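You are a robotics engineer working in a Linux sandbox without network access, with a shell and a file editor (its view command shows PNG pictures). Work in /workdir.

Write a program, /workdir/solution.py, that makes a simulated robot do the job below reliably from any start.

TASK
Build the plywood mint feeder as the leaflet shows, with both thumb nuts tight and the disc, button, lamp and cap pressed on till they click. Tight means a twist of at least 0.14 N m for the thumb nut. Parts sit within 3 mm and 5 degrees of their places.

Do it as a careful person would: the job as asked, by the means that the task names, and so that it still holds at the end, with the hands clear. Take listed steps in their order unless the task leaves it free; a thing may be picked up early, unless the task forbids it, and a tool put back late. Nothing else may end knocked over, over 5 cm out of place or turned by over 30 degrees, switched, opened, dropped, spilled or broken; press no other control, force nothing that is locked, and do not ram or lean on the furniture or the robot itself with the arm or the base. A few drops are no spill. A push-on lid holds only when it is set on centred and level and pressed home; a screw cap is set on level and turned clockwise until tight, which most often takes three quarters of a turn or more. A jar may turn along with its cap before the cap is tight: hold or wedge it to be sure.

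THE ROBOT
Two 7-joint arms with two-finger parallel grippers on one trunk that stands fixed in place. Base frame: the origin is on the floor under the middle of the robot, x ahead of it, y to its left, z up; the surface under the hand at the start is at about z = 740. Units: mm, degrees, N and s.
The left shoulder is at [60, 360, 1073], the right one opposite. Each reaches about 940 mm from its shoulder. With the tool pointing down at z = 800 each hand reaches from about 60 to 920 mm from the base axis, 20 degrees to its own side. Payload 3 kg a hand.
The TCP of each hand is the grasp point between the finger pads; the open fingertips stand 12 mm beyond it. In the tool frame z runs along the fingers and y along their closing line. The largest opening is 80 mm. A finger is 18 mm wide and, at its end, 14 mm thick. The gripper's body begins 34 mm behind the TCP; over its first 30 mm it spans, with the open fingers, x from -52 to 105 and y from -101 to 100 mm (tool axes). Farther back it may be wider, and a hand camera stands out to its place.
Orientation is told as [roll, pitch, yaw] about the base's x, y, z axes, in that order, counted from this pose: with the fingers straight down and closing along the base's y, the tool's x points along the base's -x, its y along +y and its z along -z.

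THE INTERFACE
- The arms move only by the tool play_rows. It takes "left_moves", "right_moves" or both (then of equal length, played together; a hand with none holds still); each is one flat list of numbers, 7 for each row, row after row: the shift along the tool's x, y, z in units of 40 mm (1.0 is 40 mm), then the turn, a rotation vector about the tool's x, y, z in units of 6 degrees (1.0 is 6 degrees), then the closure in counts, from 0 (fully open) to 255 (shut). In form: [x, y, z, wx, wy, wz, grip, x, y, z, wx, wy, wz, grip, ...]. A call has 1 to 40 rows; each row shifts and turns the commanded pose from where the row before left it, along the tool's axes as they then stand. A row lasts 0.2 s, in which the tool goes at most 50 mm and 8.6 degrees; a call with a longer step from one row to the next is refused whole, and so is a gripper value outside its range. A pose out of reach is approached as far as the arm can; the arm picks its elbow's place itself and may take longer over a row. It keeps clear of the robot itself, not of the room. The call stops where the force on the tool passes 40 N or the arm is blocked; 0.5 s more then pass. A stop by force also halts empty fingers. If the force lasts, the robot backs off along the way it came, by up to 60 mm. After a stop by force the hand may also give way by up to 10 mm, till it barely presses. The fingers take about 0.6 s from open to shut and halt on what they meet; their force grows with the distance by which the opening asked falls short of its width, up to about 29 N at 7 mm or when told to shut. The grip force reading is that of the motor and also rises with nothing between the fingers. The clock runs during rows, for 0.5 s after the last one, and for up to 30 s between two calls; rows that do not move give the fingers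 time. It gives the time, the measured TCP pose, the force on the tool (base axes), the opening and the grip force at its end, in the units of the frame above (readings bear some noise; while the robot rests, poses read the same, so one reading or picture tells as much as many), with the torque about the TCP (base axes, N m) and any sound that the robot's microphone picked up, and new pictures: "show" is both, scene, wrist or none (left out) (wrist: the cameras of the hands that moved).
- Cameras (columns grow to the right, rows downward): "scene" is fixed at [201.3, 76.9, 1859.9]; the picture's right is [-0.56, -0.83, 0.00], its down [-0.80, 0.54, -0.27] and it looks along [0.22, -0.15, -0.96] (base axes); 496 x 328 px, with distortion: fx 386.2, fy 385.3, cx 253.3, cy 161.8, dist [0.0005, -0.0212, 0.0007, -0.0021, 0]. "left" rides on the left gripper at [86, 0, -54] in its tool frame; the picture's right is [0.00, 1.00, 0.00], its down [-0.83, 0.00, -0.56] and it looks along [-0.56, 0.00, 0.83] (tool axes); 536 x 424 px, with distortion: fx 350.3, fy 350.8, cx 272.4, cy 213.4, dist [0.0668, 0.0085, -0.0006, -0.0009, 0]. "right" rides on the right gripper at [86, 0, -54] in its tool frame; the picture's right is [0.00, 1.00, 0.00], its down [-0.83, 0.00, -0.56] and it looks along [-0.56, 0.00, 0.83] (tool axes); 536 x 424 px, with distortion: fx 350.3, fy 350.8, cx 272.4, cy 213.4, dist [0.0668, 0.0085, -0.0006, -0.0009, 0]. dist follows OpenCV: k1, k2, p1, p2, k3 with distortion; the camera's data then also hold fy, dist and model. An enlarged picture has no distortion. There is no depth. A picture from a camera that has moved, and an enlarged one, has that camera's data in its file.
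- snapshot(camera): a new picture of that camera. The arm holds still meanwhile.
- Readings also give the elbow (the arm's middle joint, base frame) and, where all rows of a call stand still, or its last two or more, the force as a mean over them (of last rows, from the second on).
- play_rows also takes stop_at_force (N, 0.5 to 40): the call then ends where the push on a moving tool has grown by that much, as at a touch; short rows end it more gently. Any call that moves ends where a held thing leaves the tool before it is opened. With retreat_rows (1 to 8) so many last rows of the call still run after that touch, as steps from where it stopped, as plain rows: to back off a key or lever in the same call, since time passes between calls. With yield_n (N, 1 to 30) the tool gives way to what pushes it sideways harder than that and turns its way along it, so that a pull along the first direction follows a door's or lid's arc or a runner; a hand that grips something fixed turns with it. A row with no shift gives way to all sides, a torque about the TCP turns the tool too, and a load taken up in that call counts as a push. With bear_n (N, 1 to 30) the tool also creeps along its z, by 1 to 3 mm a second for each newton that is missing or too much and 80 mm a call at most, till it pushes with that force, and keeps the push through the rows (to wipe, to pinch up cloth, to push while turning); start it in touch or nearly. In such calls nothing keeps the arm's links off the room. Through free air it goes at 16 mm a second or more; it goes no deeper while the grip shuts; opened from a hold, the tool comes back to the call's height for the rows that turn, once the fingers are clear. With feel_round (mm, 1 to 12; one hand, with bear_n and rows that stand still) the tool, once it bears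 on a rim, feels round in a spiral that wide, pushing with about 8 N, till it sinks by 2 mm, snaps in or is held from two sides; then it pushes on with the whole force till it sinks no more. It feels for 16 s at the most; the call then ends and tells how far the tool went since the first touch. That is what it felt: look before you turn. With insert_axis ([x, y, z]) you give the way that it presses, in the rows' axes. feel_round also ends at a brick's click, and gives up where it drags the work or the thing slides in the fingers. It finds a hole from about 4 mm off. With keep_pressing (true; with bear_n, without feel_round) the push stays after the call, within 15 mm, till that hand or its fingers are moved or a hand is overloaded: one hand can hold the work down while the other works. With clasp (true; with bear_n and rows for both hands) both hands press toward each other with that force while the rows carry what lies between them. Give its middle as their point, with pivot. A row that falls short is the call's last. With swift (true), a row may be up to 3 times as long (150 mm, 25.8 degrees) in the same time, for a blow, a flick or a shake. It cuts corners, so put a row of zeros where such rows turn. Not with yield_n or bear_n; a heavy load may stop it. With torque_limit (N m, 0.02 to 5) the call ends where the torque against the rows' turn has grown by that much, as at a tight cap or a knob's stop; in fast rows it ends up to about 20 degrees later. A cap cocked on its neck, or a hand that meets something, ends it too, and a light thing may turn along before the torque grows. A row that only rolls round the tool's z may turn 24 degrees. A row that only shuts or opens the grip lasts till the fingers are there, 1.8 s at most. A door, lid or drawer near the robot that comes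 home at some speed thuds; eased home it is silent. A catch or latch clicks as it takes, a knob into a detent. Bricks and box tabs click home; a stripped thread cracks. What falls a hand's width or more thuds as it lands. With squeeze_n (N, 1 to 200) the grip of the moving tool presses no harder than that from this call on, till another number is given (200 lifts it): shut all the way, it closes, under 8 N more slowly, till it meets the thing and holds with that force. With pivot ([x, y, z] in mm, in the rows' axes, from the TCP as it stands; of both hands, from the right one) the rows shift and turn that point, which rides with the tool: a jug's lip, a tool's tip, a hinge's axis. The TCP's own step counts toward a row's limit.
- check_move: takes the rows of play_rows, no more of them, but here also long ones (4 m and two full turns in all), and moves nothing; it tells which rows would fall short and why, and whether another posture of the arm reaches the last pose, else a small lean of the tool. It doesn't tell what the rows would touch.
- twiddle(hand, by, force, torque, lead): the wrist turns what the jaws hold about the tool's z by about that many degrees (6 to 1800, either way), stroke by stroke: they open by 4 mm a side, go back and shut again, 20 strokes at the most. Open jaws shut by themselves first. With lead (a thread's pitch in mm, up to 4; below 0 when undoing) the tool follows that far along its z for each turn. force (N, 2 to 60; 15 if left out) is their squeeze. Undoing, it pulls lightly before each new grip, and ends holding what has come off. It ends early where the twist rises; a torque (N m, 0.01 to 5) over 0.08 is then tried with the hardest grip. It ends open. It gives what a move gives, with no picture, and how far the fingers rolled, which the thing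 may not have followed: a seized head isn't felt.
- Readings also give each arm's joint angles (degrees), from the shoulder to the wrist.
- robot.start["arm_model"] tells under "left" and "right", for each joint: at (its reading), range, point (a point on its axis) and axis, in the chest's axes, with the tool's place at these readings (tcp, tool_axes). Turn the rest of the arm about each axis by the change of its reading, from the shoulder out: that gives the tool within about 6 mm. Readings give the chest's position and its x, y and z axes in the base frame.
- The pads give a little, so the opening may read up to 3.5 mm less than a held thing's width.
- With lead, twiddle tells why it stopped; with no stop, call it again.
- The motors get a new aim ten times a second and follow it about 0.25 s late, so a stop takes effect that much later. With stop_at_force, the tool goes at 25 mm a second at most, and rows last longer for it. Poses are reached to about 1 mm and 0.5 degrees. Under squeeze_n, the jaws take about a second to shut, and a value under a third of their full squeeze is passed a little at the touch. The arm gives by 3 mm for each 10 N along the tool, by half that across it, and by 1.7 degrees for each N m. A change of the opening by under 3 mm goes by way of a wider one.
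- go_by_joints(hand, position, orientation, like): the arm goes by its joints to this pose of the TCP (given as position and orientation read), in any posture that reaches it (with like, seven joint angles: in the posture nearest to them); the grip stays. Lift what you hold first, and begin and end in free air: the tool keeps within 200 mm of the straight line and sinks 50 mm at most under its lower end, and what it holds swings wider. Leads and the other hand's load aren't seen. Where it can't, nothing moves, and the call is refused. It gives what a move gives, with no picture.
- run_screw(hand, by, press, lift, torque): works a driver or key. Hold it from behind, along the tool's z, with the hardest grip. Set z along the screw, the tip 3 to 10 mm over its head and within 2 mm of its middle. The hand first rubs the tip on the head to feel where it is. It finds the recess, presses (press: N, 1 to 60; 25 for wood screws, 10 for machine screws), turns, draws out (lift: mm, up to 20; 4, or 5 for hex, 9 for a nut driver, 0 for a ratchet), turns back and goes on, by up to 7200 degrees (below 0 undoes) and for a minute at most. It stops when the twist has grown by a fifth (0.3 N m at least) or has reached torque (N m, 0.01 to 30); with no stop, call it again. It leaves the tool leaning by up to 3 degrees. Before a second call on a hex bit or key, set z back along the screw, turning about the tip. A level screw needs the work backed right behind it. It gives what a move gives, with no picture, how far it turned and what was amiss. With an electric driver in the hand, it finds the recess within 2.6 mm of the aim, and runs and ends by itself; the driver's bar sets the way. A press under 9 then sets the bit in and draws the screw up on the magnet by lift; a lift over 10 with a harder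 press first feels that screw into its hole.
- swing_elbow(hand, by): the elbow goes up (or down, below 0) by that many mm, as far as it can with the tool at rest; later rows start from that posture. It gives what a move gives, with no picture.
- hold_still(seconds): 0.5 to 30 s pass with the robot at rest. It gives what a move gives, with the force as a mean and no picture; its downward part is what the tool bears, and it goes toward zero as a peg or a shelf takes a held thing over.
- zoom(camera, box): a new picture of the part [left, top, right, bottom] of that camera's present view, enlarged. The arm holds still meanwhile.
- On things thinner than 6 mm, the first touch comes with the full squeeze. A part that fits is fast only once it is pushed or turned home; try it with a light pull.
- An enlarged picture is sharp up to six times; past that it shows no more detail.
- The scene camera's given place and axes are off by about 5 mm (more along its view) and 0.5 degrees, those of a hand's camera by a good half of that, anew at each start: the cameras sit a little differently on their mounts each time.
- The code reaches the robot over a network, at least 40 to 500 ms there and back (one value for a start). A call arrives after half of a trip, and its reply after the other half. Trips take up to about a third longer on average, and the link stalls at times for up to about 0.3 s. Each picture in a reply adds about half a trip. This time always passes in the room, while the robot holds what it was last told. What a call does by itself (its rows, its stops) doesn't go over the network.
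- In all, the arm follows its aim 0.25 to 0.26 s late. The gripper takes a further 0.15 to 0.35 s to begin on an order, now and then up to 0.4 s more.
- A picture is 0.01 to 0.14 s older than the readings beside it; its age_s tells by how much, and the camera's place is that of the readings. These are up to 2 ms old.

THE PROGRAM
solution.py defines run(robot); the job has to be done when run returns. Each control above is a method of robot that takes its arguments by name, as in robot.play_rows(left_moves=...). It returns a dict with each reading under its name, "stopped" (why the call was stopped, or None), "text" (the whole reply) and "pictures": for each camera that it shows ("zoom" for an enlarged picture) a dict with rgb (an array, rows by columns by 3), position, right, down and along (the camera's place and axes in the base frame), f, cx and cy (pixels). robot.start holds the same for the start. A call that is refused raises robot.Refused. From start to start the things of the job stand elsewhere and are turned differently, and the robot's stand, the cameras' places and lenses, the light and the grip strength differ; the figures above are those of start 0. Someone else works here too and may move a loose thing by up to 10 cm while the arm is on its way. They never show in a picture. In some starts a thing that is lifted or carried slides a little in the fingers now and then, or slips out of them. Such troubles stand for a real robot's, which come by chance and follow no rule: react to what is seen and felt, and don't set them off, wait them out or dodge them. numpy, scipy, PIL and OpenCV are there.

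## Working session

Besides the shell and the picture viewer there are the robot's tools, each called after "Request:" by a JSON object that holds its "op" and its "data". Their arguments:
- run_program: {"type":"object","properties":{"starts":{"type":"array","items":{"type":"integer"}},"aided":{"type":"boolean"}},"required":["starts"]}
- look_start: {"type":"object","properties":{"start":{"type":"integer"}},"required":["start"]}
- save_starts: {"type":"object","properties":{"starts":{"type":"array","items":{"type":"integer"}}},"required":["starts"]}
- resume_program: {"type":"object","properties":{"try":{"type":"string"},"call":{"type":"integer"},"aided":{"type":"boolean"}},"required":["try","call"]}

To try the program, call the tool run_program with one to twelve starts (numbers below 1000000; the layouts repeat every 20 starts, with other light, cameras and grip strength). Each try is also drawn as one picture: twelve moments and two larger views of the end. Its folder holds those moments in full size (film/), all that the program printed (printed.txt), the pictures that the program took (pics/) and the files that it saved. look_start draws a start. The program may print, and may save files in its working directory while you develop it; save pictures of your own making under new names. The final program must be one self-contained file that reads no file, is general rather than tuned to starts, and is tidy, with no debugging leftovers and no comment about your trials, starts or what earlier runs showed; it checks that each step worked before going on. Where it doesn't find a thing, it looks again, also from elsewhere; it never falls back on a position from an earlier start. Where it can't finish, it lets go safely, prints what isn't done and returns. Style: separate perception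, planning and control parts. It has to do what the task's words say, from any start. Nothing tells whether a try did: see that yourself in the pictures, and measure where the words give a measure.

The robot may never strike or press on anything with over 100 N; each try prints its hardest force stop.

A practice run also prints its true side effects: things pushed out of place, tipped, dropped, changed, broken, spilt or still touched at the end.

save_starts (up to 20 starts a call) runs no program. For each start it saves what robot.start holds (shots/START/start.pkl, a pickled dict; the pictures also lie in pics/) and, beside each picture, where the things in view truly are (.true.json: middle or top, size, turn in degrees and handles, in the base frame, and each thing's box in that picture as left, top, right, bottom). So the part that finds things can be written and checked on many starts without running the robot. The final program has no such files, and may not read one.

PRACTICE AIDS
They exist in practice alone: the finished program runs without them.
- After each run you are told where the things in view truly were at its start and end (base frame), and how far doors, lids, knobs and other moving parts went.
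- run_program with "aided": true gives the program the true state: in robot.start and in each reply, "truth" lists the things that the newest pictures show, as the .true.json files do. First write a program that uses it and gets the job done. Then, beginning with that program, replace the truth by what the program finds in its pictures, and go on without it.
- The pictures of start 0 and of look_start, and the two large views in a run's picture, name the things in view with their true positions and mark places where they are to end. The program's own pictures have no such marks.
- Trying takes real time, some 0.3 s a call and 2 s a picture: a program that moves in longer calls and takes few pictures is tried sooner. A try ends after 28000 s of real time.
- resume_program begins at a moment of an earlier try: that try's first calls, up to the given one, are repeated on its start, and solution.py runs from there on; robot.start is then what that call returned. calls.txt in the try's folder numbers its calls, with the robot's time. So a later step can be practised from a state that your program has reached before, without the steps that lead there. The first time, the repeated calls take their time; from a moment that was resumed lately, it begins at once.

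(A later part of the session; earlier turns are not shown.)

```bash
cd /workdir && cat src/b_models.py
```

```text
# ======================================================================================
# Models of the parts, of the fixtures and of the hand
# ======================================================================================

# Colours of level surfaces once a picture is balanced on the table, and the share that upright ones keep.
COLOURS = {
    "table": ((68, 86, 104), 0.5),
    "wood": ((153, 128, 88), 0.54),
    "cut": ((64, 50, 37), 0.65),
    "white": ((155, 150, 141), 0.6),
    "paper": ((148, 145, 136), 1.0),
    "clear": ((100, 108, 114), 0.82),
    "black": ((42, 43, 45), 0.5),
    "grey": ((72, 73, 75), 0.45),
    "rack": ((48, 47, 47), 0.58),
    "steel": ((143, 138, 128), 0.65),
    "brass": ((150, 122, 50), 0.5),
    "blue": ((47, 56, 97), 0.62),
    "circuit": ((38, 66, 45), 0.5),
    "red": ((133, 48, 41), 0.58),
    "green": ((48, 103, 56), 0.65),
    "orange": ((163, 93, 40), 0.55),
    "slate": ((36, 44, 52), 0.5),
    "label": ((48, 53, 58), 0.5),
    "print": ((82, 86, 88), 0.5),
    "shade": ((30, 34, 40), 0.8),
    "hand": ((25, 25, 25), 0.8),
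}
MATERIAL = {name: k for k, name in enumerate(COLOURS)}
ALONG_X = frame((0, 0, 0), [[0, 0, 1], [1, 0, 0], [0, 1, 0]])
ALONG_Y = frame((0, 0, 0), [[1, 0, 0], [0, 0, -1], [0, 1, 0]])
LEAN = 27
SLOTS = [(x, y) for x in (-1, 1) for y in (-1, 1)]
PINS = [(30 * x, 13.5 * y) for x, y in SLOTS]
STUDS = [(26, -57), (26, 57)]


def ring(outer, inner, low, high, material, x=0.0, y=0.0, exact=True):
    holes = [circle(inner, x, y)] if inner else []
    return Solid(circle(outer, x, y), low, high, material, holes=holes, exact=exact)


def block(length, width, low, high, material, x=0.0, y=0.0, exact=True):
    return Solid(box(length, width, x, y), low, high, material, exact=exact)


def plywood(outline, low, high, holes=(), at=np.eye(4)):
    return Solid(outline, low, high, "wood", "cut", holes, at)


def base_solids():
    slots = [box(6.4, 20.4, 50 * x, 36 * y) for x, y in SLOTS]
    return [plywood(box(210, 150, corner=6), 0, 7, slots),
            plywood(box(210, 150, corner=6), 7, 12, slots + [circle(53.1, -10, -36), box(27.6, 49.7, -78, 0)]),
            *[ring(6, 0, 12, 17, "brass", x, y + 34, False) for x, y in PINS],
            *[ring(2.6, 0, 17, 22, "brass", x, y + 34, False) for x, y in PINS]]


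def deck_solids():
    holes = [box(6.4, 16.4, 50 * x, 32 * y) for x, y in SLOTS]
    holes += [circle(15.4, -10, 0), circle(24.5, -10, -36), circle(16.6, 73, -22), circle(16.6, 73, 22)]
    return [plywood(box(180, 144, corner=6), 0, 6, holes),
            ring(26.8, 17.7, 6, 6.3, "red", 73, -22), ring(26.8, 17.7, 6, 6.3, "green", 73, 22),
            *[ring(4.7, 0, 6, 45.2, "steel", x, y) for x, y in STUDS]]


def wall_solids():
    half = [(26, 9), (26, 0), (46, 0), (46, 9), (67, 9), (67, 86), (65, 88), (59, 88), (57.3, 86), (57.3, 73),
            (50.8, 73), (50.8, 86), (49, 88), (17, 88), (15.3, 86), (15.3, 70)]
    return [plywood(mirrored(half), -3, 3, [circle(30, 0, 40.5)], ALONG_X),
            *[block(5, 15, 88, 94, "wood", 0, y, False) for y in (-32, 32)]]


def brace_solids():
    half = [(46.75, 0), (46.75, 15), (53.25, 15), (53.25, 0), (65, 0), (65, 30)]
    return [plywood(mirrored(half), -3, 3, at=ALONG_Y)]


def plate_solids():
    half = [(46.5, -21), (46.5, -15), (62, -15), (62, 15), (46.5, 15), (46.5, 21)]
    return [plywood(mirrored(half), 0, 6, [box(41, 21)])]


def board_solids():
    return [Solid(box(68, 46), 0, 1.6, "circuit", holes=[circle(3.2, x, y) for x, y in PINS]),
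            block(15.8, 11.8, 1.6, 12, "steel", -28, 0), block(33.9, 8.5, 1.6, 5.6, "black", 10.1, -7.2),
            *[block(45.8, 2.6, 1.6, 9.8, "black", 2.2, y) for y in (-21, 21)]]


def battery_solids():
    return [Solid(box(26, 17.4, 0, 8.7, 1.5), -22.5, 19.3, "slate", at=ALONG_Y),
            Solid(box(45, 17.4, 1.5, 8.7, 1.5), -11.5, 11.5, "slate", at=ALONG_X),
            block(25.3, 8.8, 17, 17.5, "white", 0, -16.3), block(24, 34, 17, 17.5, "label", 0, 5.1, False),
            block(19, 9.5, 17.5, 17.6, "print", 0, 9, False),
            *[Solid(circle(size, x, 8.7), 20.5, 24.1, "steel", at=ALONG_Y) for size, x in ((7.6, 6.4), (6, -6.4))]]


def knob_solids(colour):
    return [ring(13.5, 0, 0, 1.3, "black", exact=False), ring(15.6, 0, 1.3, 18, "black"),
            ring(19.6, 0, 18, 20.9, "steel")] + {
        "red": [ring(15.8, 0, 20.9, 31.2, colour)],
        "green": [ring(15.8, 0, 20.9, 27.5, colour), ring(10, 0, 27.5, 32, colour, exact=False)]}[colour]


def riser_solids(spacing, length, height):
    return [block(spacing - 8, 12, 0, 4, "grey"),
            *[block(8, length, 0, height, "grey", sign * spacing / 2) for sign in (-1, 1)],
            *[ring(6, 0, 4, 4.5, "steel", sign * (spacing / 2 - 10), exact=False) for sign in (-1, 1)]]


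SOLIDS = {
    "base": base_solids(),
    "deck": deck_solids(),
    "wall": wall_solids(),
    "brace": brace_solids(),
    "plate": plate_solids(),
    "board": board_solids(),
    "button": knob_solids("red"),
    "lamp": knob_solids("green"),
    "dish": [ring(51.8, 0, 0, 3.2, "white"), ring(51.8, 45.9, 3.2, 20.1, "white")],
    "battery": battery_solids(),
    "servo": [block(39.2, 19.6, 0, 37.3, "blue"), block(52.9, 18.8, 26.6, 29.2, "blue"),
              ring(12.2, 0, 37.3, 41.8, "blue", -10), ring(5.7, 0, 41.8, 52, "brass", -10)],
    "disc": [plywood(circle(103.9), 0, 5, [circle(23.7, 36)]), ring(21.9, 0, 5, 16.9, "white")],
    "spacer": [ring(12.9, 5.8, 0, 25, "black")],
    "bridge": [plywood(box(40, 138, corner=3), 0, 6, [circle(28.7)] + [circle(5.7, 0, y) for _, y in STUDS])],
    "nut": [ring(12, 5.7, 0, 4, "brass", exact=False), ring(19.6, 5.7, 4, 14, "brass")],
    "tube": [ring(27.9, 25, 0, 85, "clear"), ring(34.9, 27.9, 24.4, 29.2, "white")],
    "cap": [ring(33.9, 28.5, 0, 8, "orange"), ring(33.9, 0, 8, 11.9, "orange")],
    "leaflet": [Solid(box(3, 420, 1.5), 0, 300, "paper", at=pose(z=1, pitch=LEAN)), block(190, 420, 0, 2, "paper", 95)],
    "wall rack": [Solid(box(84, 119, corner=3), 0, 12, "rack")],
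    "brace rack": [Solid(box(145, 74, corner=4), 0, 12, "rack")],
    "board riser": riser_solids(36, 34, 10),
    "plate riser": riser_solids(70, 34, 16),
    "deck riser": riser_solids(70, 100, 22),
    "holder": [Solid(box(74, 124, corner=3), 0, 30, "grey",
                     holes=[box(21.5, 41.5, 0, 25), circle(17, -22, -35), circle(17, 22, -35)]),
               block(70, 120, 0, 3.4, "shade", exact=False), block(74, 90, 0, 5, "grey", 0, -107),
               *[ring(5, 0, 5, 13, "grey", 22 * x, -110 + 21 * y, False) for x, y in SLOTS]],
}

FURNITURE = ("leaflet", "holder", "base", "board riser")
ROUND = ("dish", "button", "lamp", "spacer", "nut", "tube", "cap")
TWO_FOLD = ("wall", "brace", "plate", "bridge", "board riser")
# The heights of the racks and risers on which the kit holds some of its parts.
STANDS = {"wall": 3, "brace": 3, "board": 10, "plate": 16, "bridge": 16, "deck": 22}
# The riser under each flat part, and how it is turned against the part.
RISERS = {"board": ("board riser", 0), "plate": ("plate riser", 0), "bridge": ("plate riser", 90),
          "deck": ("deck riser", 0)}
# The ways in which a part can rest other than upright, as pitch and roll.
TUMBLED = {
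    "dish": [(0, 180)],
    "battery": [(90, 0), (-90, 0)],
    "wall": [(90, 0)],
    "brace": [(0, 90)],
    "servo": [(0, 90), (0, -90)],
    "button": [(0, 85), (0, 180)],
    "lamp": [(0, 85)],
    "disc": [(0, 163)],
    "spacer": [(0, 90)],
    "nut": [(0, 90), (0, 180)],
    "tube": [(0, 94), (0, 180)],
    "cap": [(0, 90), (0, 180)],
}


# What stands on the table, from the large to the small, which is the order in which it is looked for.
KIT = {"leaflet": 1, "base": 1, "deck": 1, "holder": 1, "wall": 2, "disc": 1, "bridge": 1, "plate": 1, "brace": 2,
       "board": 1, "dish": 1, "cap": 1, "servo": 1, "tube": 1, "battery": 1, "nut": 2, "button": 1, "lamp": 1,
       "spacer": 2}


class Step:
    """A step of the leaflet.

    The part has its seat on the base and is located by its mate.  It goes in by the depth called entry,
    is pushed with the given forces if it has to be, and ends at rest, with a click or screwed down.
    """

    def __init__(self, kind, seat, mate, entry, end="rest", pushes=(8, 12)):
        self.kind, self.seat, self.mate = kind, pose(*seat), mate
        self.entry, self.end, self.pushes = entry, end, pushes
        self.turns = range(0, 360, 30 if kind in ROUND else 180 if kind in TWO_FOLD else 360)


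STEPS = [
    Step("dish", (-10, -36, 7), "base", 5),
    Step("battery", (-78, 0, 7), "base", 5),
    Step("board", (0, 34, 17), "base", 5),
    *[Step("wall", (x, 0, 3.5), "base", 9) for x in (50, -50)],
    *[Step("brace", (0, y, 61.5), "base", 30) for y in (54, -54)],
    Step("plate", (0, 0, 73.5), "base", 18),
    Step("servo", (0, 0, 53), "plate", 27),
    Step("deck", (0, 0, 91.7), "base", 6),
    Step("button", (73, -22, 79.8), "deck", 18, "click", (6, 8)),
    Step("lamp", (73, 22, 79.8), "deck", 18, "click", (6, 8)),
    Step("disc", (-10, 0, 98.5), "servo", 8, "click", (8, 14, 20)),
    *[Step("spacer", (x, y, 97.7), "deck", 39) for x, y in STUDS],
    Step("bridge", (26, 0, 122.5), "deck", 14),
    *[Step("nut", (x, y, 128.5), "deck", 9, "screw", (8,)) for x, y in STUDS],
    Step("tube", (26, 0, 104), "bridge", 25, pushes=(6, 8)),
    Step("cap", (26, 0, 181), "tube", 10, "click", (8, 14, 20)),
]
# How far above its seat a nut rests on the start of its thread.
THREAD = 4.8


def rests(kind):
    return [pose(pitch=pitch, roll=roll) for pitch, roll in [(0, 0), *TUMBLED.get(kind, ())]]


class Thing:
    """A part or a fixture, and where it is believed to be."""

    clouds = {}

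    def __init__(self, kind, T, solids=None):
        self.kind, self.T = kind, T
        self.solids = solids or SOLIDS[kind]
        self.radius = max(norm(abs(solid.bounds).max(0)) + norm(solid.at[:3, 3]) for solid in self.solids)

    @property
    def shape(self):
        """Points on the surface, in the thing's own frame."""
        if self.kind not in self.clouds:
            self.clouds[self.kind] = np.vstack([apply(solid.at, solid.cloud(4.0)) for solid in self.solids])
        return self.clouds[self.kind]

    @property
    def cloud(self):
        return apply(self.T, self.shape)

    @property
    def middle(self):
        cloud = self.cloud
        return (cloud.min(0) + cloud.max(0)) / 2

    @property
    def bulk(self):
        """About the area that the thing shows from any side."""
        return np.prod(np.ptp(self.shape, axis=0)) ** (2 / 3)

    @property
    def upright(self):
        return tilt_of(self.T) < 20


def hand_model(tool, width):
    """The fingers, for what they hide from the hand's camera."""
    solids = []
    for sign in (-1, 1):
        solids.append(block(19, 15, -7, 12.5, "hand", 0, sign * (width / 2 + 7), False))
        solids.append(block(23, 28, -40, -5, "hand", 0, sign * (width / 2 + 13.5), False))
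    return Thing("hand", tool, solids)
```

```bash
cd /workdir && cat src/f_planning.py
```

```text
# ======================================================================================
# Planning: reach, clearance and ways through the air
# ======================================================================================

SIGN = {"left": 1, "right": -1}
HOVER = 60.0
TABLE_GAP = 1.0
AMPLE = 2.5


def shoulder(side):
    return np.array([60.0, 360.0 * SIGN[side], 1073.0])


def heading(T, side):
    """The hand's turn about the vertical, counted so that it stays within the wrist's range, and its lean."""
    _, _, z, w = Rotation.from_matrix((T @ DOWN)[:3, :3]).as_quat()
    yaw = np.degrees(2 * np.arctan2(z, w))
    x, y, _ = T[:3, 3] - 207 * T[:3, 2] - shoulder(side)
    middle = np.degrees(np.arctan2(y, x)) - 45 * SIGN[side]
    return np.r_[middle + wrap(yaw - middle), untwist(pose(yaw=-yaw) @ T @ DOWN)[3:5]]


def line(start, goal, side, step=45.0, bent=False):
    """Poses, one for each row, on the way between two poses: straight, or bent round the shoulder."""
    a, b = (np.r_[T[:3, 3], heading(T, side)] for T in (start, goal))
    centre = complex(*shoulder(side)[:2])
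    first, last = (complex(*v[:2]) - centre for v in (a, b))
    length = np.hypot(abs(np.log(last / first)) * max(abs(first), abs(last)), b[2] - a[2]) if bent else norm((b - a)[:3])
    n = max(length / step, (abs(b[3] - a[3]) + norm((b - a)[4:])) / 8)
    shares = np.r_[0.4, np.ones(max(0, int(np.ceil(n - 0.8)))), 0.4] if n > 0.4 else np.ones(1)
    shares = np.cumsum(shares) / shares.sum()
    between = a + np.outer(shares, b - a)
    if bent:
        curve = centre + first * (last / first) ** shares
        between[:, :2] = np.c_[curve.real, curve.imag]
    return [pose(*v[:4]) @ twist([0, 0, 0, v[4], v[5], 0]) @ DOWN for v in between]


def posture(T, side):
    """Wrist and forearm of an arm with its elbow up, and its strain: 0 at ease, over 1 out of reach."""
    flange = T[:3, 3] - 207 * T[:3, 2] - shoulder(side)
    back = unit(-flange * [1, 1, 0])
    for _ in range(3):
        back = unit(back - (back @ T[:3, 2]) * T[:3, 2])
        wrist = flange + 88 * back
        span = np.clip(norm(wrist), 100, 718)
        out = unit(wrist)
        along = (span ** 2 + 326.6 ** 2 - 392.7 ** 2) / (2 * span)
        elbow = along * out + np.sqrt(max(326.6 ** 2 - along ** 2, 0)) * unit(UP - out[2] * out)
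        straight = unit(wrist - elbow)
        ahead = unit(out * [1, 1, 0])
        forearm = 0.978 * straight - 0.21 * unit(ahead - (ahead @ straight) * straight)
        back = -forearm
    back = unit(wrist - flange)
    bend = np.degrees(np.arccos(np.clip(forearm @ T[:3, 2], -1, 1))) * np.sign(0.05 - back @ ahead)
    roll = SIGN[side] * np.degrees(np.arctan2(back @ T[:3, 1], back @ T[:3, 0]))
    strain = max(0, (260 - norm(wrist)) / 42, (norm(wrist) - 660) / 45, (10 - bend) / 35, (bend - 140) / 25,
                 (abs(wrap(roll + 45)) - 125) / 27)
    return wrist + shoulder(side), forearm, strain


def hand_boxes(width):
    """Boxes (x, y and the front z in the tool's frame) that enclose the hand, each going back for ever."""
    w = width / 2
    fingers = [(-9, 9, w, w + 14, 12), (-10, 10, w, w + 20, -4), (-11, 11, w, w + 26, -14)]
    body = [(-21, 21, -101, 101, -34), (-52, 0, -18, 18, -43), (70, 106, -14, 14, -46), (0, 106, -14, 14, -70),
            (-46, 46, -46, 46, -90), (-88, 88, -88, 88, -115)]
    return np.array(fingers + [(a, b, -d, -c, z) for a, b, c, d, z in fingers] + body, np.float32)


def clearance(tool, boxes, points, far):
    """The least distance between the boxes on a tool and the points, as far as it matters."""
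    to_tool = np.float32(inv(tool))
    x, y, z = to_tool[:3, :3] @ np.float32(points).T + to_tool[:3, 3:]
    near = (z < 12 + far) & (abs(y) < 101 + far) & (abs(x) < np.where(z < far - 43, 106, 21) + far)
    x, y, z = x[near], y[near], z[near]
    x0, x1, y0, y1, front = boxes.T[..., None]
    outside = np.maximum(x0 - x, x - x1), np.maximum(y0 - y, y - y1), z - front
    return float(np.sqrt(sum(np.maximum(d, 0) ** 2 for d in outside).min(initial=far ** 2)))


def lowest(tool, boxes):
    x, y, z = tool[2, :3]
    return tool[2, 3] + ((boxes[:, :2] * x).min(1) + (boxes[:, 2:4] * y).min(1) + boxes[:, 4] * z).min()


def hand_cloud():
    boxes = [*hand_boxes(80), *hand_boxes(0)[:3], (-70, 70, -70, 70, -170), (-70, 70, -70, 70, -230)]
    return np.array([(x, y, z) for x0, x1, y0, y1, z in boxes
                     for x in np.linspace(x0, x1, int((x1 - x0) / 25) + 2)
                     for y in np.linspace(y0, y1, int((y1 - y0) / 25) + 2)])


HAND_CLOUD = hand_cloud()


class Roof:
    """The heights above which a hand travels: clear of known things, and of unknown ones of the kit's size."""

    CELL = 10.0
    SIZE = (200, 260)

    def __init__(self, things, table):
        self.heights = np.full(self.SIZE, table + 90, np.float32)
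        for thing in things:
            np.maximum.at(self.heights, self.cells(thing.cloud), thing.cloud[:, 2])
        self.heights = cv2.dilate(self.heights, np.ones((5, 5))) + 20

    def cells(self, points):
        return tuple(np.clip(np.int32((points[:, :2] + [500, 1300]) / self.CELL), 0, np.array(self.SIZE) - 1).T)

    def lift(self, tool, load=()):
        """By how much a hand with these points of a load would have to rise to be clear."""
        points = apply(tool, np.vstack([HAND_CLOUD, *load]))
        return (self.heights[self.cells(points)] - points[:, 2]).max()

    def flight(self, start, goal, side, load=()):
        """Poses, one for each row, on a way up, round the shoulder above everything, and down."""
        if norm((goal - start)[:2, 3]) < 10 and norm(untwist(inv(start) @ goal)[3:]) < 6:
            return line(start, goal, side)
        across = [start, *line(start, goal, side, bent=True)]
        height = max(T[2, 3] + self.lift(T, load) for T in across)
        across = [shifted(T, max(0, height - T[2, 3]) * UP) for T in across]
        return line(start, across[0], side) + across[1:] + line(across[-1], goal, side)


def parking(side, table):
    return pose(340, 640 * SIGN[side], table + 310) @ DOWN


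def camera_stand(x, y, z, pitch):
    """The tool's pose that puts its camera at a place."""
    tool = pose(pitch=pitch) @ DOWN
    return shifted(tool, np.array([x, y, z]) - apply(tool, MOUNT))


def sweep_poses(table, close):
    """Pairs of poses from which the two hands see the whole table between them."""
    rows = [(600, 410, 20), (370, 410, 34)] if not close else [(560, 300, 10), (470, 300, 30), (340, 300, 34)]
    across = np.linspace(90, 470, 4 if close else 3)
    return [{"left": camera_stand(x, y, table + z, pitch), "right": camera_stand(x, y - 560, table + z, pitch)}
            for k, (x, z, pitch) in enumerate(rows) for y in across[::(-1) ** k]]


def viewpoints(point, distance, side, mount, roof, lean=20):
    """Poses, in the order of the wrist's turn, from which a hand looks at a point."""
    found = []
    for yaw in range(0, 360, 20):
        tool = pose(yaw=yaw, pitch=lean) @ DOWN
        camera = tool @ mount
        tool = shifted(tool, point - apply(camera, (0, 0, distance)))
        tool = shifted(tool, -camera[:3, 2] * max(0, roof.lift(tool)))
        if posture(tool, side)[2] < 0.5 and roof.lift(tool) < 10:
            found.append(tool)
    return sorted(found, key=lambda tool: heading(tool, side)[0])


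class Surroundings:
    """What the hand must not touch: the table and some things on it."""

    def __init__(self, things, table):
        self.table = table
        self.points = np.vstack([np.zeros((0, 3))] + [thing.cloud for thing in things])
        self.points = np.float32(self.points[self.points[:, 2] > table + 1])

    def near(self, point):
        """Only what a hand that works at this point could meet."""
        part = Surroundings([], self.table)
        radius = norm(self.points[:, :2] - point[:2], axis=1)
        height = self.points[:, 2] - self.table
        part.points = self.points[radius < np.minimum(160 + 1.5 * height, 330)]
        return part

    def room(self, tool, width):
        """The clearance of a hand that comes straight down to a pose, or 0 where it is too near the table."""
        boxes = hand_boxes(width)
        if min(lowest(tool, boxes[:6]) - TABLE_GAP, lowest(tool, boxes[6:]) - 4) < self.table:
            return 0.0
        room = 8.0
        for height in (0, 15, 35, 60, 110) if tool[2, 2] > -0.99 else (0,):
            room = room and clearance(shifted(tool, height * UP), boxes, self.points, room)
        return room

    def reach_cost(self, tool, side):
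        """The price of an arm's way down to a pose; endless if it cannot, or if its forearm would touch."""
        wrist, forearm, strain = posture(tool, side)
        if strain <= 1:
            strain = max(strain, *(posture(shifted(tool, height * UP), side)[2] for height in (HOVER, 2 * HOVER)))
        to = self.points[self.points[:, 2] > wrist[2] - 70] - wrist
        apart = norm(to - np.clip(to @ forearm, -300, 0)[:, None] * forearm, axis=1)
        if strain > 1 or (apart < 70).any():
            return np.inf
        return 2 * strain + max(0, -SIGN[side] * tool[1, 3] - 100) / 100


# ======================================================================================
# Planning: grips and transfers
# ======================================================================================

class Grip:
    """A way to hold a part: the tool's pose in the part's frame, and the width between the pads.

    For some openings of the fingers, gaps tells how much room they have beside the part.
    """

    def __init__(self, T, width, depth, gaps, cost):
        self.T, self.width, self.depth, self.gaps, self.cost = T, width, depth, gaps, cost


ANY_WAY = range(0, 180, 15)
# For each part: the middle of the grip, the headings of the closing line, the width and a price.
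HOLDS = {
    "dish": [((0, 0, 13), ANY_WAY, 51.8, 0)],
    "battery": [*[((0, 1.5 + y, 13), [0], 26, abs(y) / 12) for y in (-12, 0, 12)], ((0, 0, 12), [90], 48, 3)],
    "board": [((0, 0, 6.5), [90], 44.6, 0), ((-1, 0, 1.5), [0], 70, 2), ((-28, 0, 9.5), [0], 15.8, 3),
              ((-28, 0, 7), [90], 11.8, 3)],
    "wall": [((0, 0, 63), [0], 6, 0), ((0, -32, 78), [0], 6, 1), ((0, 32, 78), [0], 6, 1)],
    "brace": [((x, 0, 22), [90], 6, abs(x) / 30) for x in (-25, 0, 25)],
    "plate": [*[((x, 0, 4), [90], 42.2, abs(x) / 30) for x in (-25, 0, 25)],
              *[((x, 0, 4), [0], 41.5, 2) for x in (-41.25, 41.25)]],
    "servo": [((0, 0, 34.5), [90], 19.6, 0), ((0, 0, 28), [0], 53, 3)],
    "deck": [((x, y, 30), [np.degrees(np.arctan2(y, x)) + turn], 4.7, abs(turn) / 20)
             for x, y in STUDS for turn in (-20, 0, 20)],
    "button": [((0, 0, 28), ANY_WAY, 15.8, 0), ((0, 0, 19.5), [0], 19.6, 3)],
    "lamp": [((0, 0, 26), ANY_WAY, 15.8, 0), ((0, 0, 19.5), [0], 19.6, 3)],
    "disc": [((0, 0, 13), ANY_WAY, 21.9, 0)],
    "spacer": [((0, 0, 18), ANY_WAY, 12.9, 0)],
    "bridge": [*[((0, y, 4), [0], 40.1, abs(y) / 30) for y in (-25, 0, 25)],
               *[((0, y, 4), [90], 58, 1.5) for y in (-40, 40)]],
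    "nut": [((0, 0, 9), ANY_WAY, 19.6, 0)],
    "tube": [((0, 0, 68), ANY_WAY, 27.9, 0)],
    "cap": [((0, 0, 7), ANY_WAY, 33.9, 0)],
}
# Sets of ways to come at a part: the lean of the fingers, and how far aside from their middle they hold it.
STRAIGHT = ((0, 0),)
SLANTED = tuple(itertools.product((-30, -15, 15, 30), [0]))
GLANCING = tuple(itertools.product((-40, -30, -20, -10, 0, 10, 20, 30, 40), (-5.5, 5.5)))
STEEP = tuple(itertools.product((-65, -60, -55, -50, -45, 45, 50, 55, 60, 65), (-4, 0, 4)))


@functools.lru_cache(None)
def grips(kind, manners):
    """The grips of these manners on a part that leave the fingers clear of it."""
    shape = Thing(kind, np.eye(4)).shape
    found = []
    for middle, headings, width, price in HOLDS[kind]:
        turns = [turn + side for turn in (headings[:1] if manners == STEEP else headings) for side in (90, 270)]
        for turn, (tilt, aside), depth in itertools.product(turns, manners, (3, 6, 8.5)):
            T = pose(*middle, turn, tilt) @ DOWN @ pose(aside, 0, -depth)
            if clearance(T, hand_boxes(width + 1), shape, 1.0) > 0.2:
                beside = shape[apply(inv(T), shape)[:, 2] < 12]
                gaps = {gap: clearance(T, hand_boxes(gap)[[0, 3]], beside, 8.0)
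                        for gap in np.minimum(width + np.array([5, 8, 12]), 80)}
                found.append(Grip(T, width, depth, gaps, price + min(abs(tilt), 30) / 8 + (depth - 3 + abs(aside)) / 10))
    return sorted(found, key=lambda grip: grip.cost)


class Transfer:
    """A plan: one hand takes a part by a grip, with its fingers so wide open, and brings it to a goal."""

    def __init__(self, part, side, grip, gap, room, cost, goal=None):
        self.part, self.side, self.grip, self.gap = part, side, grip, gap
        self.room, self.cost, self.goal = room, cost, goal
        self.taken = part.T @ grip.T

    def resembles(self, other):
        """At how many of its two ends this plan holds the hand much as another does."""
        ends = (self.taken, other.taken), (self.goal @ self.grip.T, other.goal @ other.grip.T)
        return sum(norm(untwist(inv(a) @ b)) < 25 for a, b in ends) * (self.side == other.side)


def room_cost(room):
    return 4 / room if room >= 1 else np.inf


def takings(part, manners, around):
    """The ways to take a part where it is, as transfers without a goal."""
    near = around.near(part.middle)
    for grip in grips(part.kind, manners):
        tool = part.T @ grip.T
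        if abs(tool[2, 1]) > 0.13 or tool[2, 2] > -0.4 or near.room(tool, min(grip.gaps)) < 1:
            continue
        rooms = {gap: near.room(tool, gap) for gap in grip.gaps}
        cost, gap = min((room_cost(room) + room_cost(grip.gaps[gap]) / 2, gap) for gap, room in rooms.items())
        for side in SIGN:
            total = grip.cost + cost + near.reach_cost(tool, side)
            if total < np.inf:
                yield Transfer(part, side, grip, gap, rooms[gap], total)


def transfers(ways, goals, around):
    """The ways of taking a part that also bring it to one of the goals, the best first."""
    near = around.near(goals[0][:3, 3])
    found, known = [], {}
    for way, goal in itertools.product(ways, goals):
        tool = goal @ way.grip.T
        key = way.side, way.grip.width, *np.round(tool[:3].ravel(), 1)
        if key not in known:
            known[key] = near.reach_cost(tool, way.side)
            known[key] += known[key] < np.inf and room_cost(near.room(tool, way.grip.width + 5))
        if known[key] < np.inf:
            cost = way.cost + known[key] + tilt_of(goal) / 4
            found.append(Transfer(way.part, way.side, way.grip, way.gap, way.room, cost, goal))
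    return sorted(found, key=lambda transfer: transfer.cost)


def rehearsal(tool, way, roof):
    """A few poses along the whole of a transfer, for the arm to check."""
    path = []
    for goal in way.taken, way.goal @ way.grip.T:
        above = shifted(goal, HOVER * UP)
        flight = roof.flight(tool, above, way.side)
        path += [flight[k] for k in np.unique(np.linspace(0, len(flight) - 1, 14).astype(int))] + [goal, above]
        tool = above
    return path


def seatings(scene, part, step, things):
    """The transfers that bring a part to its seat among these things."""
    around = Surroundings([thing for thing in things if thing is not part], scene.table.height)
    goals = [scene.goal(step, turn) for turn in step.turns]
    found = []
    for manners in (STRAIGHT, SLANTED)[:1 if step.end == "screw" else 2] if part.upright else ():
        if not found or found[0].cost > 5:
            found = sorted(found + transfers(takings(part, manners, around), goals, around), key=lambda way: way.cost)
    return found


def feeder_before(scene, step):
    """The fixtures and the feeder as they will stand when a step is due."""
    built = [Thing(earlier.kind, scene.goal(earlier)) for earlier in STEPS[:STEPS.index(step)]]
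    return [*scene.without(*scene.loose(), *scene.seats), scene.fitted("base"), *built]


def any_takings(part, around):
    room = 0.0
    for manners in (STRAIGHT, SLANTED, GLANCING) if part.upright else (STEEP,):
        for way in takings(part, manners, around) if room < AMPLE else ():
            room = max(room, way.room)
            yield way


def room_later(scene, part, step):
    """How much room the hand will have to take a part when its step is due, as far as it matters."""
    room = 0.0
    for way in any_takings(part, Surroundings(feeder_before(scene, step), scene.table.height)):
        room = max(room, way.room)
        if room >= AMPLE:
            break
    return room


def free_spots(scene, part):
    """Places on the bare table, well away from everything, the nearest to a part first."""
    table = scene.table
    cells, space = table.cells[::6, ::6].reshape(-1, 3), table.space[::6, ::6].ravel()
    size = norm(np.ptp(part.shape, axis=0)[:2]) / 2
    cells = cells[(space > size + 15) & table.holds(cells, size + 30)]
    apart = cKDTree(np.vstack([thing.cloud[:, :2] for thing in scene.without(part)])).query(cells[:, :2])[0] - size
    cost = norm(cells - part.middle, axis=1) - 4 * np.minimum(apart, 80)
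    usable = (apart > 25) & (norm((cells - scene.reference.T[:3, 3])[:, :2], axis=1) > 220)
    usable &= np.any([abs(norm((cells - shoulder(side))[:, :2], axis=1) - 500) < 160 for side in SIGN], axis=0)
    spots = []
    for cell in cells[usable][cost[usable].argsort()]:
        if all(norm(cell - spot) > 70 for spot in spots):
            spots.append(cell)
    return spots[:10]


def relocations(scene, part, step, things):
    """The transfers that stand a part upright on a free spot, from where it can be fitted when its step is due."""
    around = Surroundings([thing for thing in things if thing is not part], scene.table.height)
    then = feeder_before(scene, step) if part.kind != scene.due.kind else [thing for thing in things if thing is not part]
    ways = sorted(any_takings(part, around), key=lambda way: way.cost)[:30]
    leans = [(0, 0)] if part.upright or part.kind in ("wall", "brace") else itertools.product(range(-14, 15, 7), (0, 3))
    rests_on = [pose(z=drop - apply(pose(roll=lean), part.shape)[:, 2].min(), roll=lean) for lean, drop in leans]
    for spot in free_spots(scene, part) if ways and part.kind not in ("wall", "brace") else ():
        found = transfers(ways, [pose(*spot, yaw) @ rest for yaw in range(0, 360, 30) for rest in rests_on], around)
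        for way in found:
            way.cost += (way.goal[2, 3] - spot[2]) / 3
        for yaw in list({round(yaw_of(way.goal)): 0 for way in found})[:1 if part.kind in ROUND else 6]:
            if seatings(scene, Thing(part.kind, pose(*spot, yaw)), step, then):
                return [way for way in found if part.kind in ROUND or round(yaw_of(way.goal)) == yaw]
    return []


def blockers(scene, part, step):
    """The fewest loose parts that have to go for a part to be brought to its seat, or stood up."""
    def free(*gone):
        return (seatings if part.upright else relocations)(scene, part, step, scene.without(*gone))

    def distance(other):
        return min(norm(other.cloud - point, axis=1).min() for point in (part.middle, scene.goal(step)[:3, 3]))

    near = sorted((other for other in scene.loose() if other is not part and other.kind not in ("wall", "brace")
                   and distance(other) < 160), key=distance)
    if not near or not free(*near):
        return []
    for other in near[::-1]:
        if free(*(each for each in near if each is not other)):
            near.remove(other)
    return near
```

```bash
cd /workdir && for s in 44 45 48 49; do echo "=== $s"; grep -n -B7 "! [a-z_]* Setback the [a-z]* has left" runs/021_start$s/log.txt | grep -v "^--" | grep "#\|> grasp\|> insert\|> seat\|> set_down\|!" | cut -c1-190; done; grep -c . runs/021_start46/calls.txt; sed -n 117,118p runs/021_start46/calls.txt | cut -c1-600
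```

```text
=== 44
89-      #30 133s   L3 [ 274.7 -158.   776.1] F[0.3 0.1 0.3] M[-0.01 -0.02 -0.01] w64.1 j7 28 {'stop_at_force': 4}   
90-      #31 134s   L1 [ 276.6 -159.4  776.3] F[-0.3  0.5 -0.6] M[-0.02  0.   -0.03] w64.1 j7 28 {'stop_at_force': 4}   
91-      #32 135s   L2 [ 275.1 -159.   760.8] F[-1.   0.1  1.3] M[ 0.01 -0.04 -0.02] w64.1 j7 28 {'stop_at_force': 5}   
92-      #33 137s   L1 [ 274.9 -158.9  760.4] F[-0.4 -1.3  0.7] M[-0.01  0.02  0.01] w50.9 j7 28    
93-      #34 139s   L3 [ 277.3 -160.7  790.8] F[-0.6  0.7 -0.4] M[-0.03  0.01 -0.02] w50.9 j7 26 {'stop_at_force': 12}   
94-  > seat(left, step:dish, -150.00)
95-    #35 143s   L19 [386.3 -29.1 858.9] F[ 1.4 -0.4 -0.2] M[ 0.01  0.09 -0.01] w0.0 j7 -77  STOP stopped in row 19 (left hand): the held thing left the tool; the commanded pose is now the 
96:  ! seat Setback the dish has left the left hand
427-    > grasp(servo(359.8 -551.4 739.8 y29.3 t0.0), Grip, 31.60)
428-      #244 587s   R1 [ 357.4 -551.7  833.6] F[-0.9 -0.1 -0.7] M[ 0.04  0.   -0.01] w32.0 j7 69 {'stop_at_force': 4}   
429-      #245 588s   R3 [ 357.3 -552.3  809.8] F[-0.4 -0.1  0. ] M[ 0.03 -0.02  0.01] w32.0 j7 61 {'stop_at_force': 4}   
430-      #246 590s   R3 [ 357.  -552.   782.5] F[ 0.  -0.1 -0.3] M[ 0.02 -0.02  0.02] w32.0 j7 52 {'stop_at_force': 5}   
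431-      #247 592s   R1 [ 357.  -552.   782.5] F[-0.1 -0.2  0.7] M[ 0.02  0.02 -0.01] w19.1 j7 52    
432-      #248 594s   R3 [ 357.4 -551.8  812. ] F[-0.6 -0.2 -1. ] M[-0.01 -0.01  0.04] w0.0 j7 62 {'stop_at_force': 12} STOP stopped in row 3 (right hand): the held thing left the tool; the 
433:    ! grasp Setback the servo has left the right hand
434:  ! take Setback the servo has left the right hand
=== 45
629-    > grasp(nut(298.4 -326.3 740.0 y-166.7 t0.0), Grip, 31.60)
630-      #410 881s   L2 [ 298.3 -326.8  807.3] F[-0.5  0.9 -0.8] M[-0.03  0.02  0.01] w31.7 j7 -124 {'stop_at_force': 4}   
631-      #411 883s   L3 [ 297.8 -325.8  770.3] F[ 0.5  0.2 -0.6] M[-0.02  0.01  0.  ] w31.7 j7 -123 {'stop_at_force': 4}   
632-      #412 885s   L2 [ 297.8 -326.4  757.2] F[-0.6 -0.1 -0.1] M[-0.02 -0.04  0.02] w31.7 j7 -123 {'stop_at_force': 5}   
633-      #413 886s   L1 [ 297.8 -326.3  757.2] F[0.2 0.2 0. ] M[ 0.04 -0.01 -0.01] w19.3 j7 -123    
634-      #414 888s   L3 [ 298.4 -325.4  786.5] F[0.6 0.3 0.8] M[-0.02 -0.03  0.  ] w0.0 j7 -124 {'stop_at_force': 12} STOP stopped in row 3 (left hand): the held thing left the tool; the co
635:    ! grasp Setback the nut has left the left hand
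636:  ! take Setback the nut has left the left hand
=== 48
310-      #180 446s   R2 [336.9 251.9 821.3] F[ 0.2 -0.1  0.3] M[ 0.   -0.01 -0.01] w18.1 j7 -16 {'stop_at_force': 4}   
311-      #181 448s   R3 [336.9 251.9 790.4] F[ 0.  -0.6  0. ] M[ 0.03 -0.02  0.06] w18.1 j7 -16 {'stop_at_force': 4}   
312-      #182 450s   R2 [336.9 252.6 770.7] F[-0.2  0.6 -0.6] M[ 0.    0.01 -0.01] w18.1 j7 -15 {'stop_at_force': 5}   
313-      #183 451s   R1 [337.4 252.6 771. ] F[ 0.6 -0.7  0.4] M[0.02 0.   0.03] w5.3 j7 -16    
314-      #184 453s   R3 [338.1 253.1 800.4] F[0.6 0.4 0.6] M[-0.01  0.01 -0.02] w5.3 j7 -16 {'stop_at_force': 12}   
315-  > seat(right, step:brace, -0.00)
316-    #185 456s   R17 [436.3 148.5 886.3] F[ 2.1 -1.4 -0.5] M[0.08 0.1  0.01] w0.1 j7 -36  STOP stopped in row 10 (right hand): the held thing left the tool; the commanded pose is now the 
317:  ! seat Setback the brace has left the right hand
=== 49
560-      #348 805s   R3 [ 539.6 -493.4  808.9] F[-1.   0.1 -0.1] M[ 0.   -0.03  0.  ] w31.3 j7 -198 {'stop_at_force': 4}   
561-      #349 806s   R1 [ 538.6 -491.5  808.1] F[ 0.2 -0.3 -0.1] M[0.02 0.01 0.01] w31.3 j7 -199 {'stop_at_force': 4}   
562-      #350 808s   R3 [ 539.  -491.6  782.3] F[-0.1  0.4  0.1] M[0.03 0.   0.02] w31.3 j7 -195 {'stop_at_force': 5}   
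563-      #351 809s   R1 [ 539.  -491.5  782.4] F[ 1.  -0.1  0. ] M[0.   0.02 0.01] w19.3 j7 -195    
564-      #352 811s   R3 [ 540.  -490.5  812.5] F[-0.3 -0.3 -0.3] M[ 0.02  0.02 -0.01] w19.3 j7 -195 {'stop_at_force': 12}   
565-  > seat(right, step:servo, -0.00)
566-    #353 814s   R20 [ 572.  -404.3  900.9] F[0.4 2.3 1.4] M[-0.18  0.07  0.  ] w0.1 j7 -168  STOP stopped in row 9 (right hand): the held thing left the tool; the commanded pose is now t
567:  ! seat Setback the servo has left the right hand
232
117 469.1 s play_rows
118 472.4 s play_rows
```

```bash
cd /workdir && ls runs/021_start46 | grep -v "^v[0-9]" ; cat src/d_search.py
```

```text
calls.txt
film
film.png
inn.pkl
log.txt
pics
printed.txt
solution.py


# ======================================================================================
# Perception: finding things by colour and shape
# ======================================================================================


def likeness(seen, expected, latitude=1.0):
    """From 0 to 1, how well colours match those expected, with allowance for light and shade."""
    power = np.einsum("...i,...i", expected, expected)
    product = np.einsum("...i,...i", seen, expected)
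    light = np.maximum(product / power, 0.05)
    hue = (np.einsum("...i,...i", seen, seen) - product ** 2 / power) / (4 + 0.05 * light * np.sqrt(power)) ** 2
    return 1 / (1 + (hue / (2.5 * latitude) + (np.log(light) / 0.5) ** 2) ** 2)


def balance(camera, views):
    """Sets a camera's gains so that the commonest colour, which is the table's, reads as in the models."""
    pixels = np.vstack([view.smooth[::6, ::6].reshape(-1, 3) for view in views]) + 0.1
    commonest = max(pixels[::len(pixels) // 60], key=lambda colour: likeness(pixels, colour).sum())
    typical = np.median(pixels[likeness(pixels, commonest) > 0.5], axis=0)
    camera.gain = np.float32(ALBEDO[MATERIAL["table"]] / typical)


class Table:
    """The height and the outline of the table, and the patches of it that were seen bare."""

    CELL = 5.0

    def __init__(self, views, height):
        self.height = height
        x, y = np.meshgrid(np.arange(0, 1200, self.CELL), np.arange(-1000, 1000, self.CELL), indexing="ij")
        self.cells = np.stack([x, y, np.full(x.shape, height)], -1)
        bare = np.zeros(x.shape, bool)
        for view in views:
            pixels = view.project(self.cells)
            bare |= view.inside(pixels) & (likeness(view.colours(pixels), ALBEDO[MATERIAL["table"]]) > 0.7)
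        _, labels = cv2.connectedComponents(cv2.erode(np.uint8(bare), np.ones((3, 3))))
        self.sides = ConvexHull(self.cells[labels == np.bincount(labels[labels > 0]).argmax()][:, :2]).equations
        self.space = cv2.distanceTransform(np.uint8(bare), cv2.DIST_L2, 5) * self.CELL

    def holds(self, points, margin=0.0):
        return (points[:, :2] @ self.sides[:, :2].T + self.sides[:, 2]).max(1) < -margin


class Evidence:
    """A view at half size, and how far the things known so far explain it."""

    def __init__(self, view, things, table):
        self.view = view
        self.size = (view.size + 1) // 2
        self.pixels = 2.0 * np.stack(np.meshgrid(*map(np.arange, self.size)), -1).reshape(-1, 2)
        everywhere = np.arange(len(self.pixels))
        self.depth, self.material, self.colour, owner = view.render(self.pixels, things)
        self.usable = (table.holds(self.meet(everywhere, table.height)) | (owner >= 0))
        self.usable &= ~self.grown(self.material == MATERIAL["hand"], 7)
        self.excused = self.material == MATERIAL["paper"]
        for k, thing in enumerate(things):
            if thing.kind in STANDS:
                self.excused |= self.outline(thing) & (owner != k)
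        seen = (view.smooth[::2, ::2] * view.camera.gain).reshape(-1, 3)
        self.seen = seen / np.float32(np.median((seen.sum(1) / self.colour.sum(1))[self.usable]) if self.usable.any() else 1)
        self.known = np.zeros(len(self.pixels), np.float32)
        self.explain(everywhere)

    def grown(self, mask, by):
        return cv2.dilate(np.uint8(mask).reshape(self.size[::-1]), np.ones((by, by))).ravel() > 0

    def meet(self, index, height):
        """Where the rays of some pixels come down to a height."""
        rays, eye = self.view.rays(self.pixels[index]), self.view.T[:3, 3]
        return eye + rays * ((height - eye[2]) / np.minimum(rays[:, 2], -0.05))[:, None]

    def outline(self, thing):
        corners = np.int32(np.clip(self.view.project(thing.cloud) / 2 + 0.5, -9999, 9999))
        return cv2.fillConvexPoly(np.zeros(self.size[::-1], np.uint8), cv2.convexHull(corners), 1).ravel() > 0

    def explain(self, index):
        """Rims, which blur, and print, and what shows through holes are not held against the models."""
        seen, colour = self.seen[index], self.colour[index]
        beside = np.take(self.colour, index + np.outer([1, -1], [1, self.size[0]]).reshape(4, 1), 0, mode="clip")
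        doubtful = (abs(beside - colour).sum(2) > 60).any(0) | self.excused[index]
        doubtful |= (self.material[index] == MATERIAL["shade"]) & (seen.sum(1) < 150)
        latitude = np.where(self.material[index] == MATERIAL["table"], 0.3, 1)
        shadow = likeness(seen, 0.65 * colour, latitude) * np.where(self.material[index] == MATERIAL["grey"], 0.6, 0.9)
        self.known[index] = np.max([likeness(seen, colour, latitude), shadow, 0.25 + 0.55 * doubtful], axis=0)

    def cover(self, thing):
        """The pixels that a thing would cover, with its depth, material and colour there."""
        index = np.flatnonzero(self.grown(self.outline(thing), 3))
        depth, material, colour, owner = self.view.render(self.pixels[index], [thing])
        nearer = (owner == 0) & (depth < self.depth[index]) & self.usable[index]
        return index[nearer], depth[nearer], material[nearer], colour[nearer]

    def gain(self, thing):
        """By how many pixels a thing would explain the view better, and how many it would cover."""
        index, _, _, colour = self.cover(thing)
        return np.array([(likeness(self.seen[index], colour) - self.known[index]).sum(), len(index)])

    def add(self, thing):
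        index, depth, material, colour = self.cover(thing)
        outline = self.outline(thing)
        self.excused |= outline & (thing.kind in STANDS)
        self.depth[index], self.material[index], self.colour[index] = depth, material, colour
        self.excused[index] = material == MATERIAL["paper"]
        self.explain(np.flatnonzero(self.grown(outline, 5)))


class Figure:
    """Coloured points that stand for a kind of thing as it rests in one way, with its lowest point at height 0."""

    def __init__(self, kind, rest):
        thing = Thing(kind, rest)
        cloud = thing.cloud
        self.kind, self.bulk = kind, thing.bulk
        self.T = shifted(rest, -np.r_[(cloud.min(0) + cloud.max(0))[:2] / 2, cloud[:, 2].min()])
        self.radius = norm(np.ptp(cloud, axis=0)[:2]) / 2
        samples = []
        for solid in thing.solids:
            points, normals, side = solid.surface(max(np.sqrt(len(cloud)) / 6, 2.5))
            T = self.T @ solid.at
            material = np.where(side, MATERIAL[solid.side], MATERIAL[solid.face])
            samples.append(np.c_[apply(T, points), normals @ T[:3, :3].T, solid.areas(side), material])
        samples = np.vstack(samples)
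        outside = samples[:, :3] + 0.4 * samples[:, 3:6]
        hidden = np.any([solid.holds(apply(inv(self.T @ solid.at), outside)) for solid in thing.solids], axis=0)
        samples = np.float32(np.random.default_rng(0).permutation(samples[~hidden & (samples[:, 5] > -0.3)]))
        self.points, self.normals, self.areas = samples[:, :3], samples[:, 3:6], samples[:, 6]
        self.colours = np.float32(shaded(samples[:, 7].astype(int), self.normals[:, 2]))

    def score(self, places, evidence, count):
        """For each row of x, y, z and yaw, how much better the figure would explain the views."""
        points, normals, areas, colours = (a[:count] for a in (self.points, self.normals, self.areas, self.colours))
        turns = np.float32(Rotation.from_euler("z", places[:, 3:], degrees=True).as_matrix())
        printed = self.kind == "leaflet"
        gain, covered = np.zeros((2, len(places)))
        for e in evidence:
            view, T = e.view, np.float32(e.view.T)
            margin = -self.radius * view.focus[0] / norm(places[:, :3] - T[:3, 3], axis=1)
            rows = np.flatnonzero(view.inside(view.project(places[:, :3]), margin[:, None]))
            if not len(rows):
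                continue
            to_view = turns[rows].transpose(0, 2, 1) @ T[:3, :3]
            local = points @ to_view + np.float32(apply(inv(T), places[rows, :3]))[:, None]
            depth = np.maximum(local[..., 2], 20)
            u, v = (np.rint((local[..., k] / depth * view.focus[k] + view.centre[k]) / 2).astype(int) for k in (0, 1))
            inside = (u >= 0) & (u < e.size[0]) & (v >= 0) & (v < e.size[1])
            index = (v * e.size[0] + u) * inside
            size = np.maximum(-np.einsum("...i,...i", normals @ to_view, local), 0) * areas / depth ** 3
            size *= (inside & e.usable[index] & (depth < e.depth[index] + 3)) * view.focus[0] ** 2 / 4
            known = e.known[index]
            gain[rows] += (size * (np.maximum(likeness(e.seen[index], colours), printed * (1 - known)) - known)).sum(1)
            covered[rows] += size.sum(1)
        scale = self.areas.sum() / areas.sum()
        return gain * scale / np.sqrt(covered * scale + self.bulk / 8)

    def seeds(self, e, heights, chance):
        """Places that put a point of the figure on an unexplained pixel of its colour."""
        weight = self.areas * (0.3 + np.maximum(self.normals[:, 2], 0))
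        _, patch = cv2.connectedComponents(np.uint8((e.known < 0.5) & e.usable).reshape(e.size[::-1]))
        patch = patch.ravel()
        share = (patch > 0) / np.sqrt(np.bincount(patch)[patch] + self.bulk / 8) + 1e-12
        index = chance.choice(len(patch), min(20 * np.count_nonzero(patch), 20000), p=share / share.sum())
        point = chance.choice(len(weight), len(index), p=weight / weight.sum())
        match = likeness(e.seen[index], self.colours[point]) > 0.7
        index, offset = index[match], self.points[point[match]]
        z, yaw = chance.choice(heights, len(index)), chance.uniform(-180, 180, len(index))
        turned = (offset[:, 0] + 1j * offset[:, 1]) * np.exp(1j * np.radians(yaw))
        return np.c_[e.meet(index, z + offset[:, 2])[:, :2] - np.c_[turned.real, turned.imag], z, yaw]

    def search(self, evidence, heights, allowed):
        """The best few places of the figure among those allowed, as pairs of a score and a thing."""
        chance = np.random.default_rng(0)
        places = np.vstack([self.seeds(e, heights, chance) for e in evidence])
        places = chance.permutation(places[allowed(places)])[:2500]
        scores = self.score(places, evidence, 60) if len(places) else np.zeros(1)
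        wander = np.array([3 + self.radius / 12, 3 + self.radius / 12, 0, 6 + 300 / self.radius])
        found = []
        for _ in range(14):
            least = 0.3 * max((score for score, _ in found), default=0)
            if scores.max() <= least or sum(score > least for score, _ in found) == 5:
                break
            best = places[scores.argmax()]
            apart = norm(places[:, :3] - best[:3], axis=1) / (8 + self.radius / 4) + abs(wrap(places[:, 3] - best[3])) / 150
            share = 1.0
            while share > 0.15:
                tries = best + np.vstack([np.zeros(4), share * wander * chance.normal(size=(40, 4))])
                merit = self.score(tries, evidence, 1200 if self.radius > 150 else 250)
                share *= 0.95 if merit.max() > max(merit[0], 0) * 1.01 + 0.1 else 0.55
                best, score = tries[merit.argmax()], max(merit.max(), 0)
            thing = Thing(self.kind, pose(*best) @ self.T)
            if self.radius < 50:
                gain, covered = sum(e.gain(thing) for e in evidence)
                score = max(gain, 0) / np.sqrt(covered + self.bulk / 8)
            scores[apart < (1 if score else 2.2)] = -np.inf
            found += [(score, thing)] if score else []
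        return found


def same_pose(a, b):
    """Whether two poses of a thing are so alike that one edge fit serves for both."""
    turn = untwist(inv(a.T) @ b.T)[3:]
    if a.kind in ROUND:
        turn = np.degrees(a.T[:3, 2] - b.T[:3, 2])
    elif a.kind in TWO_FOLD:
        turn = min(turn, untwist(inv(a.T) @ b.T @ pose(yaw=180))[3:], key=norm)
    return norm(turn) < 25 and norm(a.T[:3, 3] - b.T[:3, 3]) < 4 + a.radius / 6


def floors(kind, upright, table):
    """The heights at which a thing rests on the table or on its stand."""
    if not upright or kind not in STANDS:
        return table.height + np.zeros(1)
    return table.height + np.array([0, STANDS[kind]] if kind in RISERS else [STANDS[kind]])


class Finding:
    """A pose of a thing; its merit ranks it among others, and its match, up to 1, tells how sure it is."""

    def __init__(self, thing, score=0.0):
        self.thing = thing
        self.odds = 1.0 if thing.upright else 0.75 if thing.T[2, 2] > -0.5 else 0.45
        self.merit, self.match, self.gain, self.edges = score * self.odds, 0.0, 0.0, 0.0

    def refine(self, evidence, world, table):
        """Fits the thing to the edges in the views that show most of it."""
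        thing = self.thing
        views = [e.view for e in sorted(evidence, key=lambda e: -(e.outline(thing) & e.usable).sum())[:3]]
        loose, turn = 1.5 + thing.radius / 50, 1.5 + 100 / thing.radius
        levels = floors(thing.kind, thing.upright, table)
        if len(levels) > 1 and len(views) > 1 and thing.T[2, 3] < levels[1] + 1:
            fit(thing, views, world, (loose, loose, 8, 0, 0, turn))
            thing.T[2, 3] = levels[abs(levels - thing.T[2, 3]).argmin()]
        self.edges = fit(thing, views, world, (loose, loose, 0, 0, 0, turn))
        self.gain, covered = sum(e.gain(thing) for e in evidence)
        covered += thing.bulk / 8
        self.merit = self.gain / np.sqrt(covered) * (0.1 + self.edges) ** 2 * self.odds
        self.match = min(self.edges, 2 * self.gain / covered)
        return self

    def rival(self, evidence):
        """The likeliest pose among those that are merely turned on the spot."""
        middle = pose(*self.thing.middle)
        turned = [Thing(self.thing.kind, middle @ pose(yaw=turn) @ inv(middle) @ self.thing.T)
                  for turn in (range(15, 360, 15) if self.thing.kind == "disc" else [180])]
        return Finding(max(turned, key=lambda thing: sum(e.gain(thing)[0] for e in evidence)))


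def search(kind, evidence, world, table, near, reach, height):
    """The likeliest poses of a thing that rests on the table, on its stand, on a known thing or at a given height."""
    tops = {round(thing.T[2, 3] + solid.high) for thing in world if tilt_of(thing.T) < 3
            for solid in thing.solids if solid.at[2, 2] == 1} if kind not in FURNITURE and not height else ()
    ground = cKDTree(np.vstack([np.zeros((1, 3))] + [thing.cloud for thing in world]))
    found = []
    for k, rest in enumerate(rests(kind)):
        levels = [height] if height else floors(kind, k == 0, table)

        def allowed(places):
            borne = np.isin(places[:, 2], levels) | (ground.query(places[:, :3], distance_upper_bound=4)[0] < 4)
            return borne & (norm(places[:, :2] - near[:2], axis=1) < reach) & table.holds(places)

        figure, own = Figure(kind, rest), []
        heights = np.r_[np.repeat(levels, 1 + len(tops) // 6), list(tops)]
        for score, thing in sorted(figure.search(evidence, heights, allowed), key=lambda pair: -pair[0]):
            if not any(same_pose(thing, other.thing) for other in own):
                own.append(Finding(thing, score * 0.9 ** len(own)))
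        found += own
    return sorted(found, key=lambda finding: -finding.merit)


def find(kind, evidence, world, table, near=np.zeros(2), reach=np.inf, height=None):
    """The best supported finding of a thing of this kind; one without a match if there is none."""
    found = search(kind, evidence, world, table, near, reach, height)
    if not found:
        return Finding(Thing(kind, np.eye(4)))
    short = [finding for finding in found if finding.merit >= 0.5 * found[0].merit]
    short = short[:3 if found[0].thing.radius > 50 else 6]
    best = max((finding.refine(evidence, world, table) for finding in short), key=lambda finding: finding.merit)
    if kind not in TWO_FOLD and not (kind in ROUND and abs(best.thing.T[2, 2]) > 0.9):
        best = max(best, best.rival(evidence).refine(evidence, world, table), key=lambda finding: finding.gain)
    return best
```

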